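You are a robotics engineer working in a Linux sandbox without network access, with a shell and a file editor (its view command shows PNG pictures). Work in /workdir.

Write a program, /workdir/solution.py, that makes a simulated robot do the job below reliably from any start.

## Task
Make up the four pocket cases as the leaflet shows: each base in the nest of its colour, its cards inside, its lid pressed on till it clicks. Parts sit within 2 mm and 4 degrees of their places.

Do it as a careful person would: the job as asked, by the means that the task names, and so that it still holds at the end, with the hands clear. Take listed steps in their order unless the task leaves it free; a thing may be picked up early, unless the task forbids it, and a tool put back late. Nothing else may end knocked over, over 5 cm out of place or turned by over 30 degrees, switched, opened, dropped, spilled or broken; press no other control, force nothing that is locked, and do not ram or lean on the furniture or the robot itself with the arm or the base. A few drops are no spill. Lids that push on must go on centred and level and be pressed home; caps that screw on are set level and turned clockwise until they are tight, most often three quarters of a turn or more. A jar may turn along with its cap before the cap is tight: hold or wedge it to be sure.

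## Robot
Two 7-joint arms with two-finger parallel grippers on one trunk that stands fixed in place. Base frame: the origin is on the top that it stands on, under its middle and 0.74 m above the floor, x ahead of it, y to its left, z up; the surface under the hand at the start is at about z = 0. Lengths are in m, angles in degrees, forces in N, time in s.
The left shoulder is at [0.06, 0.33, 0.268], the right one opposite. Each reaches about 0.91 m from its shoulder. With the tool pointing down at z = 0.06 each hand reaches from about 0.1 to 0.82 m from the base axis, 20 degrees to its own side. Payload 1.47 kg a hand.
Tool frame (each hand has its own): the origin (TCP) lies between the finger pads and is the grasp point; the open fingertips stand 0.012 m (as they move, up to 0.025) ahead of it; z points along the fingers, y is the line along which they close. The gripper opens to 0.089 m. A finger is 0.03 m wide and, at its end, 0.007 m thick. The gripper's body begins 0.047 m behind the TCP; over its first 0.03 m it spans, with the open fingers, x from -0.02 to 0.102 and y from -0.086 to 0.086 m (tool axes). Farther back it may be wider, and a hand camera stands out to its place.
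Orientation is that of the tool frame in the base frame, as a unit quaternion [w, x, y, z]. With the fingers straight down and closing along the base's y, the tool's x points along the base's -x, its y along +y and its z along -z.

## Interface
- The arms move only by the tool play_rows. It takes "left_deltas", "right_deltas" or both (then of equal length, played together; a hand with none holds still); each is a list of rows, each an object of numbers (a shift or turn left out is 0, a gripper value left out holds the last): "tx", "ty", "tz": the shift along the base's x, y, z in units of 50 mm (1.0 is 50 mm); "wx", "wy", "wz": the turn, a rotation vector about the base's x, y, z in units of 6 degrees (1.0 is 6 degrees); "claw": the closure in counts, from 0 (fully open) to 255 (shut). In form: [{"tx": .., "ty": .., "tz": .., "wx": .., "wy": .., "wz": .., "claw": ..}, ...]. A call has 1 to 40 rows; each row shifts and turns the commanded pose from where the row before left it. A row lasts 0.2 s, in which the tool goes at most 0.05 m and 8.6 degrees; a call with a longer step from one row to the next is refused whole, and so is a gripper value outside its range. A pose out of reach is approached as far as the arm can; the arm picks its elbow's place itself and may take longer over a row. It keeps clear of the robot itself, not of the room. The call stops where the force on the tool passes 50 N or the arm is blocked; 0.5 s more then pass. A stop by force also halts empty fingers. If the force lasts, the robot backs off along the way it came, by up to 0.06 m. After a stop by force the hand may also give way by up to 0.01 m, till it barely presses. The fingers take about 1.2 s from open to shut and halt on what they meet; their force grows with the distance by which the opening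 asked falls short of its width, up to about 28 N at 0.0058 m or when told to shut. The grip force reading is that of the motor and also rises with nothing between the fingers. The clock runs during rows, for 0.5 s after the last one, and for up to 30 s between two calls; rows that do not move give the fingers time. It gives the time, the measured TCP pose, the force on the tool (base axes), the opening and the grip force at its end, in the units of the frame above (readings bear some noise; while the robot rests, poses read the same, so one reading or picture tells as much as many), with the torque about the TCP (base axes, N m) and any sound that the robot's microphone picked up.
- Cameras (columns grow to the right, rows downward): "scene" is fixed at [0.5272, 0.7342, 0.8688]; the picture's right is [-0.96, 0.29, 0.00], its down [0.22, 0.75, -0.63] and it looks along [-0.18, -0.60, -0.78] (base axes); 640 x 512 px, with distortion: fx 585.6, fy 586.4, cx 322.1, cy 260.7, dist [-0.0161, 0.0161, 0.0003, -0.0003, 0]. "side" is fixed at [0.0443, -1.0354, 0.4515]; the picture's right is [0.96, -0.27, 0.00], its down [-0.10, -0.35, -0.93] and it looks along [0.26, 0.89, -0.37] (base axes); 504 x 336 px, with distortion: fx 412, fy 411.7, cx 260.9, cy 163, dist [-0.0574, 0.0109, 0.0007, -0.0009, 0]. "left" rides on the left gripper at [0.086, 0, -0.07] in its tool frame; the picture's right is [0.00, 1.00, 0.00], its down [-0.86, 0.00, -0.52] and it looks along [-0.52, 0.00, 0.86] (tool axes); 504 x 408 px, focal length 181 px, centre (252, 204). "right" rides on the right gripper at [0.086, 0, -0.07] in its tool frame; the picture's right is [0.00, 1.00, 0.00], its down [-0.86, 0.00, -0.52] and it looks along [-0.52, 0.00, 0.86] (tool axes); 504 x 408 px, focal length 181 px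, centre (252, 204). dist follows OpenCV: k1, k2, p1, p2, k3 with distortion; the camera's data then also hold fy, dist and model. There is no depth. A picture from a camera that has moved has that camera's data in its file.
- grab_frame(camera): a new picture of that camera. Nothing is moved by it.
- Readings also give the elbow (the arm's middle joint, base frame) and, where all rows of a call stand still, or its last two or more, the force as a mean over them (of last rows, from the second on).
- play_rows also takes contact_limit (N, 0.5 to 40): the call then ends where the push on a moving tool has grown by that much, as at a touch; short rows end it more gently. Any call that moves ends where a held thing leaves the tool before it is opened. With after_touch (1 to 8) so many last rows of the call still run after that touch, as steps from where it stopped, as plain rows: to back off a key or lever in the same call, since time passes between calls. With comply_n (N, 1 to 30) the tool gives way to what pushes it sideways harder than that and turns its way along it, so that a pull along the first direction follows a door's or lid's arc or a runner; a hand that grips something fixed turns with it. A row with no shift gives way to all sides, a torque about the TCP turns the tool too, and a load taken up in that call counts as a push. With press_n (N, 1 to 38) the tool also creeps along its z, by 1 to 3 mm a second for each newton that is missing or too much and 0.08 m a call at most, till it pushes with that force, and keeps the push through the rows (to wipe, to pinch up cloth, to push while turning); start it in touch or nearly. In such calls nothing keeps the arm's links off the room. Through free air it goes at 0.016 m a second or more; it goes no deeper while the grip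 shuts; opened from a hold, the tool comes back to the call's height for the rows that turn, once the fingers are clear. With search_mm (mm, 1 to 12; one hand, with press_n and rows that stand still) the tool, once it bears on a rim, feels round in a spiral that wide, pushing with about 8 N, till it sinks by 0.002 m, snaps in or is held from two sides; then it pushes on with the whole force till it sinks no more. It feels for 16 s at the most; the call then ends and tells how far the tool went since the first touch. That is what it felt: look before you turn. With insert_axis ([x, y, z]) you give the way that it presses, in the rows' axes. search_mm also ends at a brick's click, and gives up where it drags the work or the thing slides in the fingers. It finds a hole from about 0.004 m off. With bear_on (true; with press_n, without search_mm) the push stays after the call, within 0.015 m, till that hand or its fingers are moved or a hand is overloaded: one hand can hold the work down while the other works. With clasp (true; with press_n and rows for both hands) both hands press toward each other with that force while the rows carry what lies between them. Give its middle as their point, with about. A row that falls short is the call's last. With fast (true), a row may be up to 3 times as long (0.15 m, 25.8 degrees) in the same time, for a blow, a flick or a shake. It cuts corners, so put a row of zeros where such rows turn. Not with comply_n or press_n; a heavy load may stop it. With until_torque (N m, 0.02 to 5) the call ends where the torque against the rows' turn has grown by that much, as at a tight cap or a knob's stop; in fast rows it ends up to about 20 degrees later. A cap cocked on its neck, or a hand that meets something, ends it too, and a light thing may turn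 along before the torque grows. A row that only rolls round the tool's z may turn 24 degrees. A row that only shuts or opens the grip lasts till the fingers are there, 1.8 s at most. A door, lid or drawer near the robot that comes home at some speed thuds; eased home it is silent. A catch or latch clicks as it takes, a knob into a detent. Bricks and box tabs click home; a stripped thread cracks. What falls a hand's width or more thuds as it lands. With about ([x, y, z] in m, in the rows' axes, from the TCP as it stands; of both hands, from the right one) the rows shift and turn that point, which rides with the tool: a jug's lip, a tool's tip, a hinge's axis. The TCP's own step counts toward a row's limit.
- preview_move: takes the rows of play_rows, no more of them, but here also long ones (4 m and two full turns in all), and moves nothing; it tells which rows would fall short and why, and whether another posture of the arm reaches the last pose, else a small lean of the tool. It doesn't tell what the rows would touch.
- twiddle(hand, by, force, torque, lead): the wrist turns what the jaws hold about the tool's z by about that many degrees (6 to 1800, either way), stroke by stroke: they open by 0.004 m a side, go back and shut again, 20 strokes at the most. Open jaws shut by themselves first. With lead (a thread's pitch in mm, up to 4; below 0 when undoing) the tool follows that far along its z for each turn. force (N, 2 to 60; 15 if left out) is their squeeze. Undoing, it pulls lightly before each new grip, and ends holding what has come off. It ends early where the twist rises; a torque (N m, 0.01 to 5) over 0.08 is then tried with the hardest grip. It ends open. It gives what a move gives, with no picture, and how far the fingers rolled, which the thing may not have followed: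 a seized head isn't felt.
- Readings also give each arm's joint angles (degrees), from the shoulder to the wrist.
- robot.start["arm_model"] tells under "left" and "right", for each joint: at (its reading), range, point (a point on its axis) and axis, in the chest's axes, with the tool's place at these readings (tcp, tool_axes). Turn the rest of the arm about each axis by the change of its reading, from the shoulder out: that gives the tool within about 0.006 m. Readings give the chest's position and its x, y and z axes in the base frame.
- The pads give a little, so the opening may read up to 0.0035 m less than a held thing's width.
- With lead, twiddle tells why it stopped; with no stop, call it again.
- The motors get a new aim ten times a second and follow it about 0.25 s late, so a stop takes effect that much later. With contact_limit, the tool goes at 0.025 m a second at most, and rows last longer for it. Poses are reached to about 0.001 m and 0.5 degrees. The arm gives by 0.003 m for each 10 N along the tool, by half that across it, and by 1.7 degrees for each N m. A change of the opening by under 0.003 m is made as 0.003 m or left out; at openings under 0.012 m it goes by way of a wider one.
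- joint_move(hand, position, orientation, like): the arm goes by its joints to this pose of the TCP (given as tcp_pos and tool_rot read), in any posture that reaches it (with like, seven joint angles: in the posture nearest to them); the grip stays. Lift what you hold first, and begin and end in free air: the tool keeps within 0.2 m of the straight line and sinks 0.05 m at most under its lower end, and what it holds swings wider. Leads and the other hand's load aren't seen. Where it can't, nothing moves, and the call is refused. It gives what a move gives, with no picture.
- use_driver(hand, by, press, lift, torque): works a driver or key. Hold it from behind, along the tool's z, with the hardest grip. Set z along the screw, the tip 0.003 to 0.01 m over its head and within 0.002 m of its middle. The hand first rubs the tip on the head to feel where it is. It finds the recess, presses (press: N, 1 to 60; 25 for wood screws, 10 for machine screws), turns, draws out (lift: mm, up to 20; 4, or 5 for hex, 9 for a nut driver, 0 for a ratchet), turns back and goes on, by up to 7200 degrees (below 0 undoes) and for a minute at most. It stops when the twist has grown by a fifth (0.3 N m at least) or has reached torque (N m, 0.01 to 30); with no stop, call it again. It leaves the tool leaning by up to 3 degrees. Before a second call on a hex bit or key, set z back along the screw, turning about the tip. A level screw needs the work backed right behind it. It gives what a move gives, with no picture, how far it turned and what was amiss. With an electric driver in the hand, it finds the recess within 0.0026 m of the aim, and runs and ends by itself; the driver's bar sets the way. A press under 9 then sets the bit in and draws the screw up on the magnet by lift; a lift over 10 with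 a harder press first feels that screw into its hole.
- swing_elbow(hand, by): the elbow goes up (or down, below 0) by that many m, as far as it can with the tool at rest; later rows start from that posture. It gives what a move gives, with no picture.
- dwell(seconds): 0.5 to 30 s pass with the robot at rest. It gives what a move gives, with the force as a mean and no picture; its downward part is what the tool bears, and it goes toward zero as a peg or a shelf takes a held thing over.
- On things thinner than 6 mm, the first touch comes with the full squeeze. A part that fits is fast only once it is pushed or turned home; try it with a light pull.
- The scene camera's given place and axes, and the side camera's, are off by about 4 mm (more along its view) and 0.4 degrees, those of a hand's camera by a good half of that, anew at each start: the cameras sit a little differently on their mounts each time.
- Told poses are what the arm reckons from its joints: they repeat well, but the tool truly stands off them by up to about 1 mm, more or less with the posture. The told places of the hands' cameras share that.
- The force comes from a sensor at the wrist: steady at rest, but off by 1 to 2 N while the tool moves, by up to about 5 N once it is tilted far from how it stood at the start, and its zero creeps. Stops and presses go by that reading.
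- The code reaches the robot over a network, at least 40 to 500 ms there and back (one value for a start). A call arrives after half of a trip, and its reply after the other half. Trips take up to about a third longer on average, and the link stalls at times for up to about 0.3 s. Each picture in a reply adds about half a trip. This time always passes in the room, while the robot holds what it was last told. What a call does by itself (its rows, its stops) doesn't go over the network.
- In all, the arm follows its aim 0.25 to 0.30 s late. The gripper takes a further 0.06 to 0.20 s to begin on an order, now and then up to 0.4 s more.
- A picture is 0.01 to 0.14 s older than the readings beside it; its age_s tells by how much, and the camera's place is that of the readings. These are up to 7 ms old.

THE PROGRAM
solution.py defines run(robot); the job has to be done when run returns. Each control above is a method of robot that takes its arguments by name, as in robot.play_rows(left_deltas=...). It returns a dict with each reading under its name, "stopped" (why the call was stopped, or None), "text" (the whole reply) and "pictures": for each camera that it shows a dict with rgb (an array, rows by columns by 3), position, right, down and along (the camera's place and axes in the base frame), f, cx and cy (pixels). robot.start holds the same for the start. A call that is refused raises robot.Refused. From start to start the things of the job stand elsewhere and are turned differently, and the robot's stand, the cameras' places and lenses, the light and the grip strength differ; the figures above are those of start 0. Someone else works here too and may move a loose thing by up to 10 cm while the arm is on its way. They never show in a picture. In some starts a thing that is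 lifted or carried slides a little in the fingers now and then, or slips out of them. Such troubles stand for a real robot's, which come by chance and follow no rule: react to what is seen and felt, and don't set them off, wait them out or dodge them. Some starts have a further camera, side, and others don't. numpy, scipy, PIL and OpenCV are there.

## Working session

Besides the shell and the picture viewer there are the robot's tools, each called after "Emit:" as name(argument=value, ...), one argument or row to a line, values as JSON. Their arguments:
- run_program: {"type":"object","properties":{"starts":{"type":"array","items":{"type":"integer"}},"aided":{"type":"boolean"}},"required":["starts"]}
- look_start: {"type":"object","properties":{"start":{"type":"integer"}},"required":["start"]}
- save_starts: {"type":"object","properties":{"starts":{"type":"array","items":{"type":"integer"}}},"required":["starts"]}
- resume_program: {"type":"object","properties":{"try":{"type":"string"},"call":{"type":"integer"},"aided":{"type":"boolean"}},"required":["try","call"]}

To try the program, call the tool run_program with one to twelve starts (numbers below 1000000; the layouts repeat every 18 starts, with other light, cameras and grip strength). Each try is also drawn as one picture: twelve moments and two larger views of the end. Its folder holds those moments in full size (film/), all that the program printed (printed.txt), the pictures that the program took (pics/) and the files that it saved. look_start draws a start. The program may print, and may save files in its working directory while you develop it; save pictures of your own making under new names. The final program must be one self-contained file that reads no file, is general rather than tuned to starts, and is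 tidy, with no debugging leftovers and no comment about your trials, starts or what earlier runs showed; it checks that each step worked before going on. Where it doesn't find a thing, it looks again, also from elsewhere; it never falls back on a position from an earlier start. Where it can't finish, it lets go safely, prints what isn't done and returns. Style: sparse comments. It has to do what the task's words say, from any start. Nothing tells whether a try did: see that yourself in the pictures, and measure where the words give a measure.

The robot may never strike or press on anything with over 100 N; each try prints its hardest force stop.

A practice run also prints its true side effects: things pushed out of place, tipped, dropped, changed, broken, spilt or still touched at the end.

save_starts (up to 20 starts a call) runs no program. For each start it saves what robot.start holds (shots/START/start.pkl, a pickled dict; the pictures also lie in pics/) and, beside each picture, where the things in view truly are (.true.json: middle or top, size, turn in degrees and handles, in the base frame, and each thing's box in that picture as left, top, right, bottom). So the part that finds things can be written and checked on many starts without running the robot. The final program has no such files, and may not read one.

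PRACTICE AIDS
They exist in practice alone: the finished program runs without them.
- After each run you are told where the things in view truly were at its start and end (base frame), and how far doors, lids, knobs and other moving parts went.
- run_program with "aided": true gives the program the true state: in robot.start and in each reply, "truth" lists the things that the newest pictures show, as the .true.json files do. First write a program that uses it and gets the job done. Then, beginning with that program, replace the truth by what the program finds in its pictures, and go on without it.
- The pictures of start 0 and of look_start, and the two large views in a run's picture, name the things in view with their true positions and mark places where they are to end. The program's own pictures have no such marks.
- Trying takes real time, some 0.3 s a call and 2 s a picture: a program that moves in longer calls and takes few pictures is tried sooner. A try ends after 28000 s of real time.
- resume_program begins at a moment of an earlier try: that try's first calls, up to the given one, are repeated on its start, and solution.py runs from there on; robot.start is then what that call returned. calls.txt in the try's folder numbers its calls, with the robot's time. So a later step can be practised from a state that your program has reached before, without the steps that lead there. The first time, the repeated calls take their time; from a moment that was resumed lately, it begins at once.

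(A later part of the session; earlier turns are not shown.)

View /workdir/m0.png

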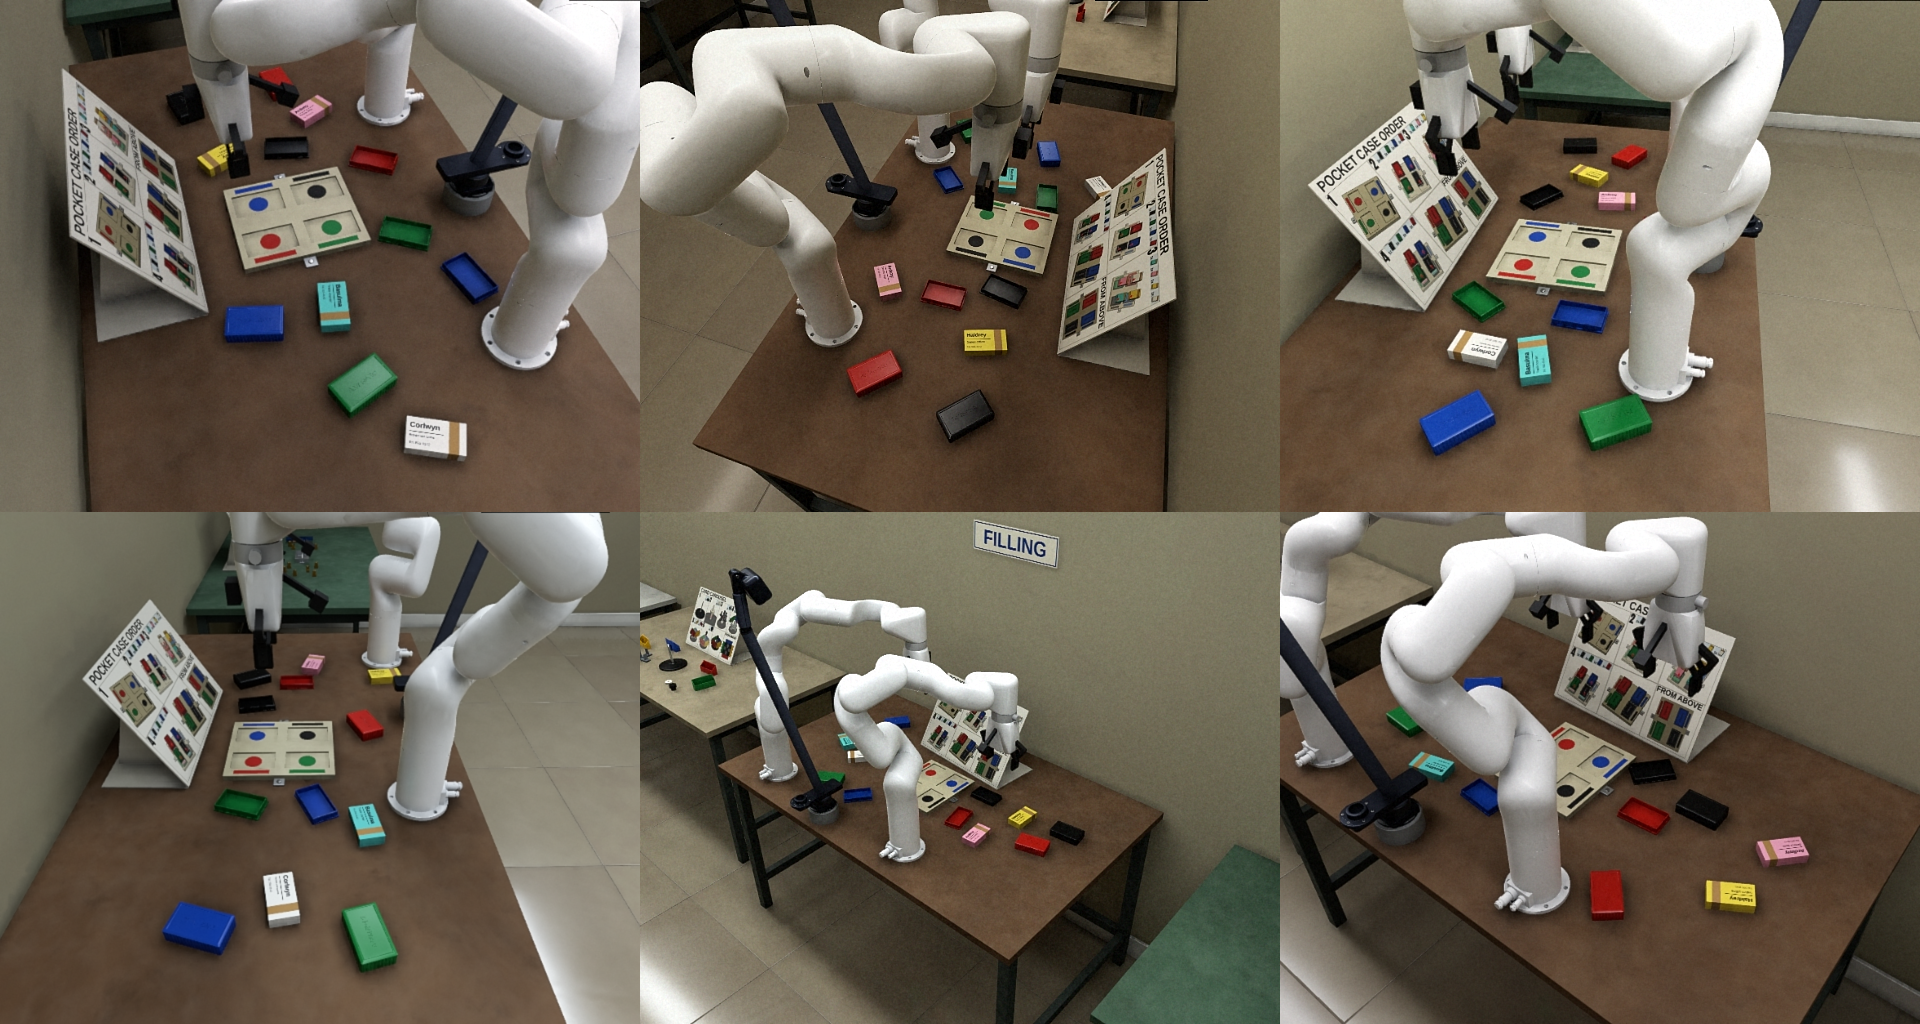

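View /workdir/m1.png

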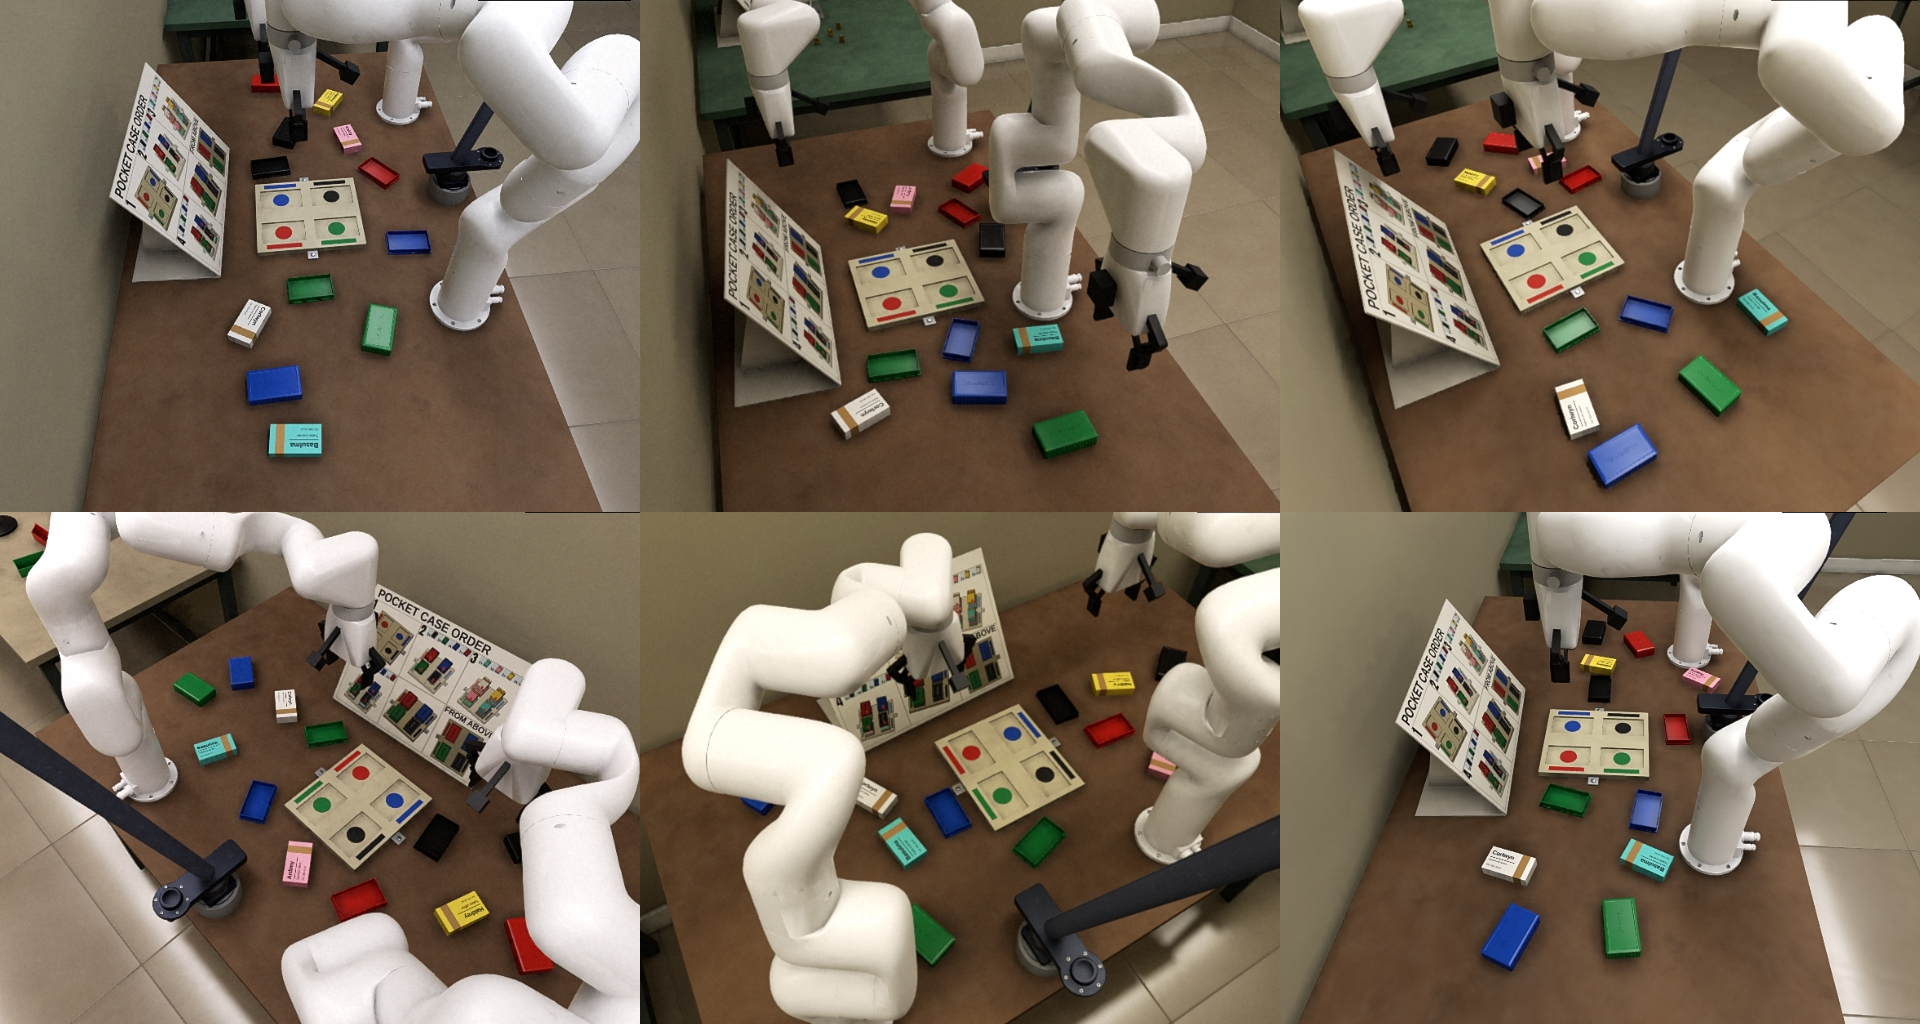

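View /workdir/m2.png

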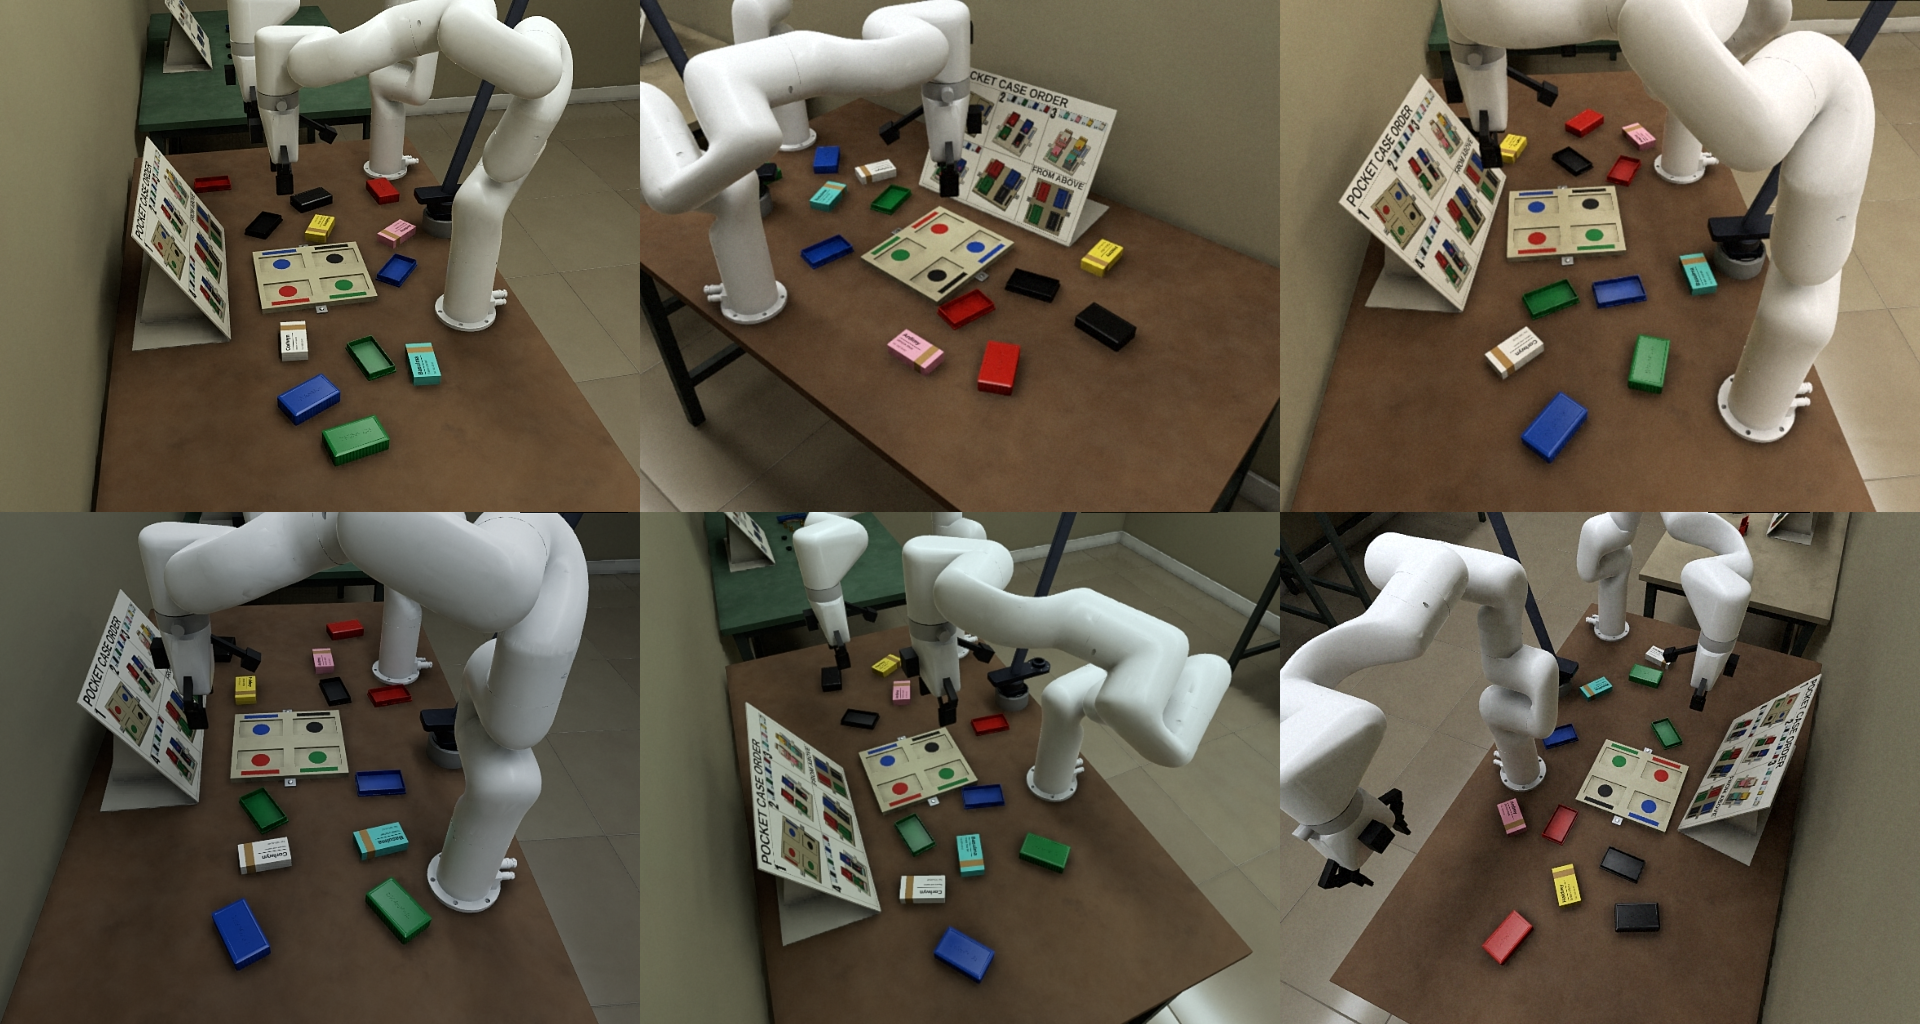

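```bash
cd /workdir; cat > lib0.py <<'EOF'
import numpy as np, time, pickle
from scipy.spatial.transform import Rotation as Rot
def q2R(q): return Rot.from_quat([q[1],q[2],q[3],q[0]]).as_matrix()
def R2q(R):
    q=Rot.from_matrix(R).as_quat(); return [q[3],q[0],q[1],q[2]]
R0=np.array([[-1,0,0],[0,1,0],[0,0,-1.]])
def down(yaw=0,pitch=0):
    return Rot.from_euler('z',yaw,degrees=True).as_matrix()@Rot.from_euler('y',-pitch,degrees=True).as_matrix()@R0
class B:
    def __init__(s,robot): s.r=robot; s.last=robot.start
    def pose(s,h): return np.array(s.last[h+'_tcp_pos']),q2R(s.last[h+'_tool_rot'])
    def move(s,h,p,R=None,claw=None,step=0.04,astep=8,hold=1,**kw):
        p0,Ra=s.pose(h)
        if R is None: R=Ra
        d=np.array(p)-p0; w=Rot.from_matrix(R@Ra.T).as_rotvec(degrees=True)
        n=int(max(1,np.ceil(np.linalg.norm(d)/step),np.ceil(np.linalg.norm(w)/astep)))
        row=dict(tx=d[0]/n/.05,ty=d[1]/n/.05,tz=d[2]/n/.05,wx=w[0]/n/6,wy=w[1]/n/6,wz=w[2]/n/6)
        if claw is not None: row['claw']=claw
        rows=[row]*n+[{}]*hold
        t=time.time()
        s.last=s.r.play_rows(**{h+'_deltas':rows},**kw)
        p1,R1=s.pose(h)
        print('move',h,np.round(p,4),'err mm',np.round((p1-p)*1000,1),'ang',np.round(Rot.from_matrix(R1@R.T).as_rotvec(degrees=True),2),s.last['stopped'],list(s.last['pictures']),'t',s.last['time_s'],'F',s.last[h+'_ft_force'],'op',s.last[h+'_opening'],s.last[h+'_grasp_force'],'J',s.last[h+'_joint angles'],'rt %.1f'%(time.time()-t))
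        return s.last
    def grab(s,c):
        s.last=s.r.grab_frame(camera=c); return s.last['pictures'][c]
EOF
cat lib0.py > solution.py; cat >> solution.py <<'EOF'
def run(robot):
    b=B(robot)
    print(robot.start.get('truth'))
    h='left'
    b.move(h,[0.36,-0.05,0.20],down(0,0))
    print(b.last['text'])
    b.grab(h)
    print(b.last['text'])
    b.move(h,[0.33,-0.05,0.08],down(0,0)); b.grab(h)
    b.move(h,[0.40,-0.05,0.25],down(0,0))
    # leaflet: face runs from x=.56,z=0 to x=.70,z=.265
    for z in (0.19,0.07):
        xf=0.562+z*0.53
        for y in (0.06,-0.08,-0.22):
            n=np.array([-0.87,0,0.5])
            R=down(0,45)
            cam=np.array([xf,y,z])+n*0.14
            p=cam-R@np.array([0.086,0,-0.07])
            b.move(h,p,R); b.grab(h)
    b.move(h,[0.36,0.05,0.25],down(0,0))
    for (x,y,yaw) in [(0.346,0.183,-12),(0.347,0.341,-69+90),(0.487,0.178,-15)]:
        R=down(yaw,0)
        b.move(h,np.array([x,y,0.06])-R@np.array([-0.03,0,0]),R); b.grab(h)
    R=down(-33,0)
    b.move(h,[0.22,0.03,0.15],R)
    b.move(h,[0.159+0.025,0.057-0.016,0.05],R); b.grab(h)
    b.move(h,[0.3,0.03,0.25],R)
EOF
```

```text
(no output)
```

Emit:
run_program(
  starts=[0],
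  aided=true,
)

```text
start 0: the program crashed; ended at 3 s after 2 calls; force stops 0; side effects: none; picture: runs/002_start0/film.png
truly, at the start (base frame, m): red pocket case base middle [0.146, -0.161, 0.009], turned -124.0 degrees; white card pack middle [0.271, 0.457, 0.011], turned 65.0 degrees; blue pocket case base middle [0.086, 0.192, 0.009], turned 13.0 degrees; yellow card pack middle [0.464, -0.26, 0.011], turned -66.0 degrees; green pocket case base middle [0.159, 0.057, 0.009], turned 57.0 degrees; pink card pack middle [0.231, -0.361, 0.011], turned 118.0 degrees; black pocket case base middle [0.318, -0.255, 0.009], turned -104.0 degrees; teal card pack middle [0.346, 0.183, 0.011], turned -12.0 degrees; red pocket case lid middle [0.282, -0.489, 0.013], turned -172.0 degrees; blue pocket case lid middle [0.487, 0.178, 0.013], turned -105.0 degrees; green pocket case lid middle [0.347, 0.341, 0.013], turned -69.0 degrees; black pocket case lid middle [0.513, -0.466, 0.013], turned 13.0 degrees; leaflet middle [0.658, -0.081, 0.133], turned -90.0 degrees
truly, at the end (base frame, m): red pocket case base middle [0.146, -0.161, 0.009], turned -124.0 degrees; white card pack middle [0.271, 0.457, 0.011], turned 65.0 degrees; blue pocket case base middle [0.086, 0.192, 0.009], turned 13.0 degrees; yellow card pack middle [0.464, -0.26, 0.011], turned -66.0 degrees; green pocket case base middle [0.159, 0.057, 0.009], turned 57.0 degrees; pink card pack middle [0.231, -0.361, 0.011], turned 118.0 degrees; black pocket case base middle [0.318, -0.255, 0.009], turned -104.0 degrees; teal card pack middle [0.346, 0.183, 0.011], turned -12.0 degrees; red pocket case lid middle [0.282, -0.489, 0.013], turned -172.0 degrees; blue pocket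 case lid middle [0.487, 0.178, 0.013], turned -105.0 degrees; green pocket case lid middle [0.347, 0.341, 0.013], turned -69.0 degrees; black pocket case lid middle [0.513, -0.466, 0.013], turned 13.0 degrees; leaflet middle [0.658, -0.081, 0.133], turned -90.0 degrees
eal card pack', 'centre': [0.346, 0.183, 0.011], 'size': [0.05, 0.09, 0.022], 'yaw': -12.0, 'tilt': 0, 'foot_top_z': [0.0, 0.022]}, {'name': 'red pocket case lid', 'centre': [0.282, -0.489, 0.013], 'size': [0.059, 0.099, 0.025], 'yaw': -172.0, 'tilt': 0, 'foot_top_z': [0.0, 0.025]}, {'name': 'blue pocket case lid', 'centre': [0.487, 0.178, 0.013], 'size': [0.059, 0.099, 0.025], 'yaw': -105.0, 'tilt': 0, 'foot_top_z': [0.0, 0.025]}, {'name': 'green pocket case lid', 'centre': [0.347, 0.341, 0.013], 'size': [0.059, 0.099, 0.025], 'yaw': -69.0, 'tilt': 0, 'foot_top_z': [0.0, 0.025]}, {'name': 'black pocket case lid', 'centre': [0.513, -0.466, 0.013], 'size': [0.059, 0.099, 0.025], 'yaw': 13.0, 'tilt': 0, 'foot_top_z': [0.0, 0.025]}, {'name': 'leaflet', 'centre': [0.658, -0.081, 0.133], 'size': [0.42, 0.193, 0.265], 'yaw': -90.0, 'tilt': 0, 'foot_top_z': [0.0, 0.265]}]
move left [ 0.36 -0.05  0.2 ] err mm [-0.5  0.  -0.2] ang [ 0.   -0.11  0.23] None [] t 1.7 F [-0.1, -0.1, 0.1] op 0.0888 0.0 J [31.5, 4.6, 20.8, 116.6, -2.0, 59.1, -126.6] rt 1.5
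time_s: 1.7
left_tcp_pos: [0.3595, -0.05, 0.1998]
left_tool_rot: [0.001, -0.002, 1.0, 0.0]
left_ft_force: [-0.1, -0.1, 0.1]
left_moment: [0.01, -0.02, -0.01]
left_opening: 0.0888
left_grasp_force: 0.0
left_joint angles: [31.5, 4.6, 20.8, 116.6, -2.0, 59.1, -126.6]
left_elbow: [0.1119, 0.2759, 0.5561]
right_tcp_pos: [0.4814, -0.4178, 0.3079]
right_tool_rot: [0.0, 0.002, 1.0, 0.002]
right_ft_force: [-0.2, 0.0, 0.0]
right_moment: [0.0, -0.03, 0.0]
right_opening: 0.0888
right_grasp_force: 0.1
right_joint angles: [-56.7, -12.7, 40.4, 113.8, 8.6, 76.2, 161.1]
right_elbow: [0.0739, -0.2902, 0.5627]
left joints allow a turn about the tool's z of: [50.0, -300.0]
chest position: [-0.0001, -0.0002, 0.268]
chest axes: [[1.0, 0.0, 0.0], [0.0, 1.0, 0.0], [0.0, 0.0, 1.0]]
taken
Traceback (most recent call last):
  File "solution.py", line 35, in run
    b.move(h,[0.33,-0.05,0.08],down(0,0)); b.grab(h)
    ~~~~~~^^^^^^^^^^^^^^^^^^^^^^^^^^^^^^^
  File "solution.py", line 13, in move
    p0,Ra=s.pose(h)
          ~~~~~~^^^
  File "solution.py", line 11, in pose
    def pose(s,h): return np.array(s.last[h+'_tcp_pos']),q2R(s.last[h+'_tool_rot'])
                                   ~~~~~~^^^^^^^^^^^^^^
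KeyError: 'left_tcp_pos'
```

```bash
cd /workdir; sed -i 's/s.last=s.r.grab_frame(camera=c); return s.last\[.pictures.\]\[c\]/g=s.r.grab_frame(camera=c); s.g=g; return g["pictures"][c]/' lib0.py solution.py; sed -i 's/print(robot.start.get(.truth.))//' solution.py; python3 - <<'EOF'
s=open('/workdir/solution.py').read()
s=s.replace("""    b.grab(h)
    print(b.last['text'])""","""    b.grab(h)
    print(b.g.keys(), b.last.keys())""")
open('/workdir/solution.py','w').write(s)
EOF
ls runs/002_start0 runs/002_start0/*/
```

```text
runs/002_start0:
calls.txt
film
film.png
pics
printed.txt
solution.py

runs/002_start0/film/:
00_0s.png
01_0s.png
02_0s.png
03_0s.png
04_0s.png
05_0s.png
06_3s.png
07_3s.png
08_3s.png
09_3s.png
10_3s.png
11_3s.png

runs/002_start0/pics/:
000_left.json
000_left.png
000_right.json
000_right.png
000_scene.json
000_scene.png
000_side.json
000_side.png
002_left.json
002_left.png
```

Emit:
run_program(
  starts=[0],
  aided=true,
)

```text
start 0: the program ran to its end; ended at 44 s after 28 calls; force stops 0; side effects: none; picture: runs/003_start0/film.png
truly, at the start (base frame, m): red pocket case base middle [0.146, -0.161, 0.009], turned -124.0 degrees; white card pack middle [0.271, 0.457, 0.011], turned 65.0 degrees; blue pocket case base middle [0.086, 0.192, 0.009], turned 13.0 degrees; yellow card pack middle [0.464, -0.26, 0.011], turned -66.0 degrees; green pocket case base middle [0.159, 0.057, 0.009], turned 57.0 degrees; pink card pack middle [0.231, -0.361, 0.011], turned 118.0 degrees; black pocket case base middle [0.318, -0.255, 0.009], turned -104.0 degrees; teal card pack middle [0.346, 0.183, 0.011], turned -12.0 degrees; red pocket case lid middle [0.282, -0.489, 0.013], turned -172.0 degrees; blue pocket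 case lid middle [0.487, 0.178, 0.013], turned -105.0 degrees; green pocket case lid middle [0.347, 0.341, 0.013], turned -69.0 degrees; black pocket case lid middle [0.513, -0.466, 0.013], turned 13.0 degrees; leaflet middle [0.658, -0.081, 0.133], turned -90.0 degrees
truly, at the end (base frame, m): red pocket case base middle [0.146, -0.161, 0.009], turned -124.0 degrees; white card pack middle [0.271, 0.457, 0.011], turned 65.0 degrees; blue pocket case base middle [0.086, 0.192, 0.009], turned 13.0 degrees; yellow card pack middle [0.464, -0.26, 0.011], turned -66.0 degrees; green pocket case base middle [0.159, 0.057, 0.009], turned 57.0 degrees; pink card pack middle [0.231, -0.361, 0.011], turned 118.0 degrees; black pocket case base middle [0.318, -0.255, 0.009], turned -104.0 degrees; teal card pack middle [0.398, 0.169, 0.011], turned -4.0 degrees; red pocket case lid middle [0.282, -0.489, 0.013], turned -172.0 degrees; blue pocket case lid middle [0.487, 0.178, 0.013], turned -105.0 degrees; green pocket case lid middle [0.347, 0.341, 0.013], turned -69.0 degrees; black pocket case lid middle [0.513, -0.466, 0.013], turned 13.0 degrees; leaflet middle [0.658, -0.081, 0.133], turned -90.0 degrees
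 ang [-0.23  0.23  0.23] None [] t 7.1 F [-0.1, 0.0, 0.1] op 0.0888 0.0 J [28.4, 7.4, 20.8, 104.8, -2.5, 68.3, -129.9] rt 2.0
move left [0.6512 0.06   0.2713] err mm [-0.8  0.1 -0.1] ang [ 0.41 -0.03 -0.08] None [] t 9.6 F [0.0, -0.1, 0.2] op 0.0888 0.1 J [21.5, 12.2, 5.8, 110.0, -52.8, 25.4, -111.2] rt 3.0
move left [ 0.6512 -0.08    0.2713] err mm [ 0.5 -0.7 -0.2] ang [-0.19 -0.03  0.17] None [] t 12.2 F [-0.1, -0.2, -0.3] op 0.0888 0.1 J [32.6, 27.7, 9.8, 87.2, -53.5, 40.4, -105.3] rt 1.7
move left [ 0.6512 -0.22    0.2713] err mm [0.1 0.2 0.4] ang [-0.15 -0.18  0.06] None [] t 14.9 F [0.0, -0.2, 0.1] op 0.0888 0.0 J [47.5, 56.1, 8.7, 40.9, -48.2, 59.7, -112.9] rt 2.4
move left [0.5876 0.06   0.1513] err mm [-0.9  1.   0.7] ang [-0.06  0.08 -0.15] None [] t 18.5 F [0.0, -0.4, 0.0] op 0.0888 0.1 J [32.5, 14.8, -4.9, 122.3, -84.5, 18.1, -74.7] rt 3.0
move left [ 0.5876 -0.08    0.1513] err mm [-0.  -0.4 -0.9] ang [ 0.49 -0.03 -0.29] None [] t 21.3 F [-0.1, -0.1, -0.1] op 0.0888 0.0 J [40.2, 28.3, 3.3, 103.0, -70.1, 32.4, -81.2] rt 2.3
move left [ 0.5876 -0.22    0.1513] err mm [-0.3 -0.2 -0. ] ang [-0.09  0.33  0.21] None [] t 23.8 F [-0.3, -0.1, 0.0] op 0.0888 0.1 J [48.3, 48.8, 8.5, 70.1, -60.2, 47.9, -90.1] rt 1.7
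move left [0.36 0.05 0.25] err mm [0.5 0.3 0.6] ang [ 0.   -0.34  0.11] None [] t 27.5 F [-0.2, -0.3, -0.2] op 0.0888 0.0 J [21.9, -13.1, 19.6, 126.2, 4.5, 66.0, -140.7] rt 2.7
move left [0.3167 0.1892 0.06  ] err mm [ 0.6  0.4 -0.4] ang [ 0.02  0.23 -0.06] None [] t 29.9 F [-0.3, -0.2, 0.0] op 0.0888 0.0 J [20.7, -14.2, 8.9, 164.1, 4.5, 30.2, -166.7] rt 2.0
move left [0.319  0.3302 0.06  ] err mm [-0.3  0.1  0.8] ang [0.   0.   0.32] None [] t 32.5 F [-0.1, -0.2, -0.2] op 0.0888 0.0 J [1.7, -22.3, -2.1, 170.8, -1.5, 31.5, -157.7] rt 1.8
move left [0.458  0.1858 0.06  ] err mm [-0.5 -0.6 -0.8] ang [ 0.13  0.1  -0.29] None [] t 35.4 F [-0.2, 0.0, -0.3] op 0.0888 0.0 J [14.7, 8.5, 5.2, 138.3, -1.5, 33.4, -174.2] rt 2.0
move left [0.22 0.03 0.15] err mm [-0.5 -0.1  0.2] ang [ 0.01 -0.36  0.26] None [] t 38.7 F [-0.1, -0.1, 0.0] op 0.0888 0.1 J [37.2, -21.1, 24.8, 149.9, 11.0, 49.7, -159.3] rt 2.3
move left [0.184 0.041 0.05 ] err mm [ 0.9 -0.3  0.1] ang [ 0.03  0.11 -0.1 ] None [] t 40.5 F [0.0, -0.3, 0.1] op 0.0888 0.2 J [38.5, -8.7, 30.0, 160.1, 9.6, 27.8, -153.4] rt 1.6
move left [0.3  0.03 0.25] err mm [0.  0.3 0. ] ang [-0.08  0.14 -0.1 ] None [] t 43.5 F [0.1, -0.2, 0.0] op 0.0888 0.1 J [30.9, -18.2, 18.3, 130.8, 6.3, 66.7, -167.2] rt 2.0
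```

```bash
cd /workdir; ls runs/003_start0/pics; cat > mont.py <<'EOF'
import sys,cv2,numpy as np
def mont(fs,out,cols=3,scale=1.0,rot=False):
    ims=[cv2.imread(f) if isinstance(f,str) else f for f in fs]
    if rot: ims=[i[::-1,::-1] for i in ims]
    ims=[cv2.resize(i,None,fx=scale,fy=scale,interpolation=cv2.INTER_CUBIC) for i in ims]
    for i,f in zip(ims,fs):
        if isinstance(f,str): cv2.putText(i,f.split('/')[-1][:-4],(5,15),0,0.5,(0,255,255),1)
    H=max(i.shape[0] for i in ims);W=max(i.shape[1] for i in ims)
    ims=[np.pad(i,((0,H-i.shape[0]),(0,W-i.shape[1]),(0,0))) for i in ims]
    while len(ims)%cols: ims.append(np.zeros_like(ims[0]))
    cv2.imwrite(out,np.vstack([np.hstack(ims[k:k+cols]) for k in range(0,len(ims),cols)]))
if __name__=='__main__':
    mont(sys.argv[5:],sys.argv[1],int(sys.argv[2]),float(sys.argv[3]),int(sys.argv[4]))
EOF
P=runs/003_start0/pics; python3 mont.py a.png 3 1.3 1 $P/007_left.png $P/009_left.png $P/011_left.png $P/013_left.png $P/015_left.png $P/017_left.png;  python3 mont.py b.png 3 1.3 1 $P/002_left.png $P/004_left.png $P/020_left.png $P/022_left.png $P/024_left.png $P/027_left.png
```

```text
000_left.json
000_left.png
000_right.json
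000_right.png
000_scene.json
000_scene.png
000_side.json
000_side.png
002_left.json
002_left.png
004_left.json
004_left.png
008_left.json
008_left.png
011_left.json
011_left.png
013_left.json
013_left.png
016_left.json
016_left.png
018_left.json
018_left.png
021_left.json
021_left.png
025_left.json
025_left.png
027_left.json
027_left.png
030_left.json
030_left.png
034_left.json
034_left.png[ WARN:0@0.012] global loadsave.cpp:275 findDecoder imread_('runs/003_start0/pics/007_left.png'): can't open/read file: check file path/integrity
[ WARN:0@0.012] global loadsave.cpp:275 findDecoder imread_('runs/003_start0/pics/009_left.png'): can't open/read file: check file path/integrity
[ WARN:0@0.030] global loadsave.cpp:275 findDecoder imread_('runs/003_start0/pics/015_left.png'): can't open/read file: check file path/integrity
[ WARN:0@0.030] global loadsave.cpp:275 findDecoder imread_('runs/003_start0/pics/017_left.png'): can't open/read file: check file path/integrity
Traceback (most recent call last):
  File "/workdir/mont.py", line 13, in <module>
    mont(sys.argv[5:],sys.argv[1],int(sys.argv[2]),float(sys.argv[3]),int(sys.argv[4]))
    ~~~~^^^^^^^^^^^^^^^^^^^^^^^^^^^^^^^^^^^^^^^^^^^^^^^^^^^^^^^^^^^^^^^^^^^^^^^^^^^^^^^
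  File "/workdir/mont.py", line 4, in mont
    if rot: ims=[i[::-1,::-1] for i in ims]
                 ~^^^^^^^^^^^
TypeError: 'NoneType' object is not subscriptable
[ WARN:0@0.022] global loadsave.cpp:275 findDecoder imread_('runs/003_start0/pics/020_left.png'): can't open/read file: check file path/integrity
[ WARN:0@0.022] global loadsave.cpp:275 findDecoder imread_('runs/003_start0/pics/022_left.png'): can't open/read file: check file path/integrity
[ WARN:0@0.022] global loadsave.cpp:275 findDecoder imread_('runs/003_start0/pics/024_left.png'): can't open/read file: check file path/integrity
Traceback (most recent call last):
  File "/workdir/mont.py", line 13, in <module>
    mont(sys.argv[5:],sys.argv[1],int(sys.argv[2]),float(sys.argv[3]),int(sys.argv[4]))
    ~~~~^^^^^^^^^^^^^^^^^^^^^^^^^^^^^^^^^^^^^^^^^^^^^^^^^^^^^^^^^^^^^^^^^^^^^^^^^^^^^^^
  File "/workdir/mont.py", line 4, in mont
    if rot: ims=[i[::-1,::-1] for i in ims]
                 ~^^^^^^^^^^^
TypeError: 'NoneType' object is not subscriptable
```

View /workdir/a.png

```text
The path /workdir/a.png does not exist. Please provide a valid path.
```

View /workdir/b.png

```text
The path /workdir/b.png does not exist. Please provide a valid path.
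```

```bash
cd /workdir; P=runs/003_start0/pics; python3 mont.py a.png 3 1.3 1 $P/0{08,11,13,16,18,21}_left.png;  python3 mont.py b.png 3 1.3 1 $P/0{02,04,25,27,30,34}_left.png; cat runs/003_start0/calls.txt | cut -c1-150 | head
```

```text
1 1.7 s play_rows
2 2.1 s grab_frame
3 4.2 s play_rows
4 4.7 s grab_frame
5 7.1 s play_rows
6 9.6 s play_rows
7 10.0 s grab_frame
8 12.2 s play_rows
9 12.7 s grab_frame
10 14.9 s play_rows
```

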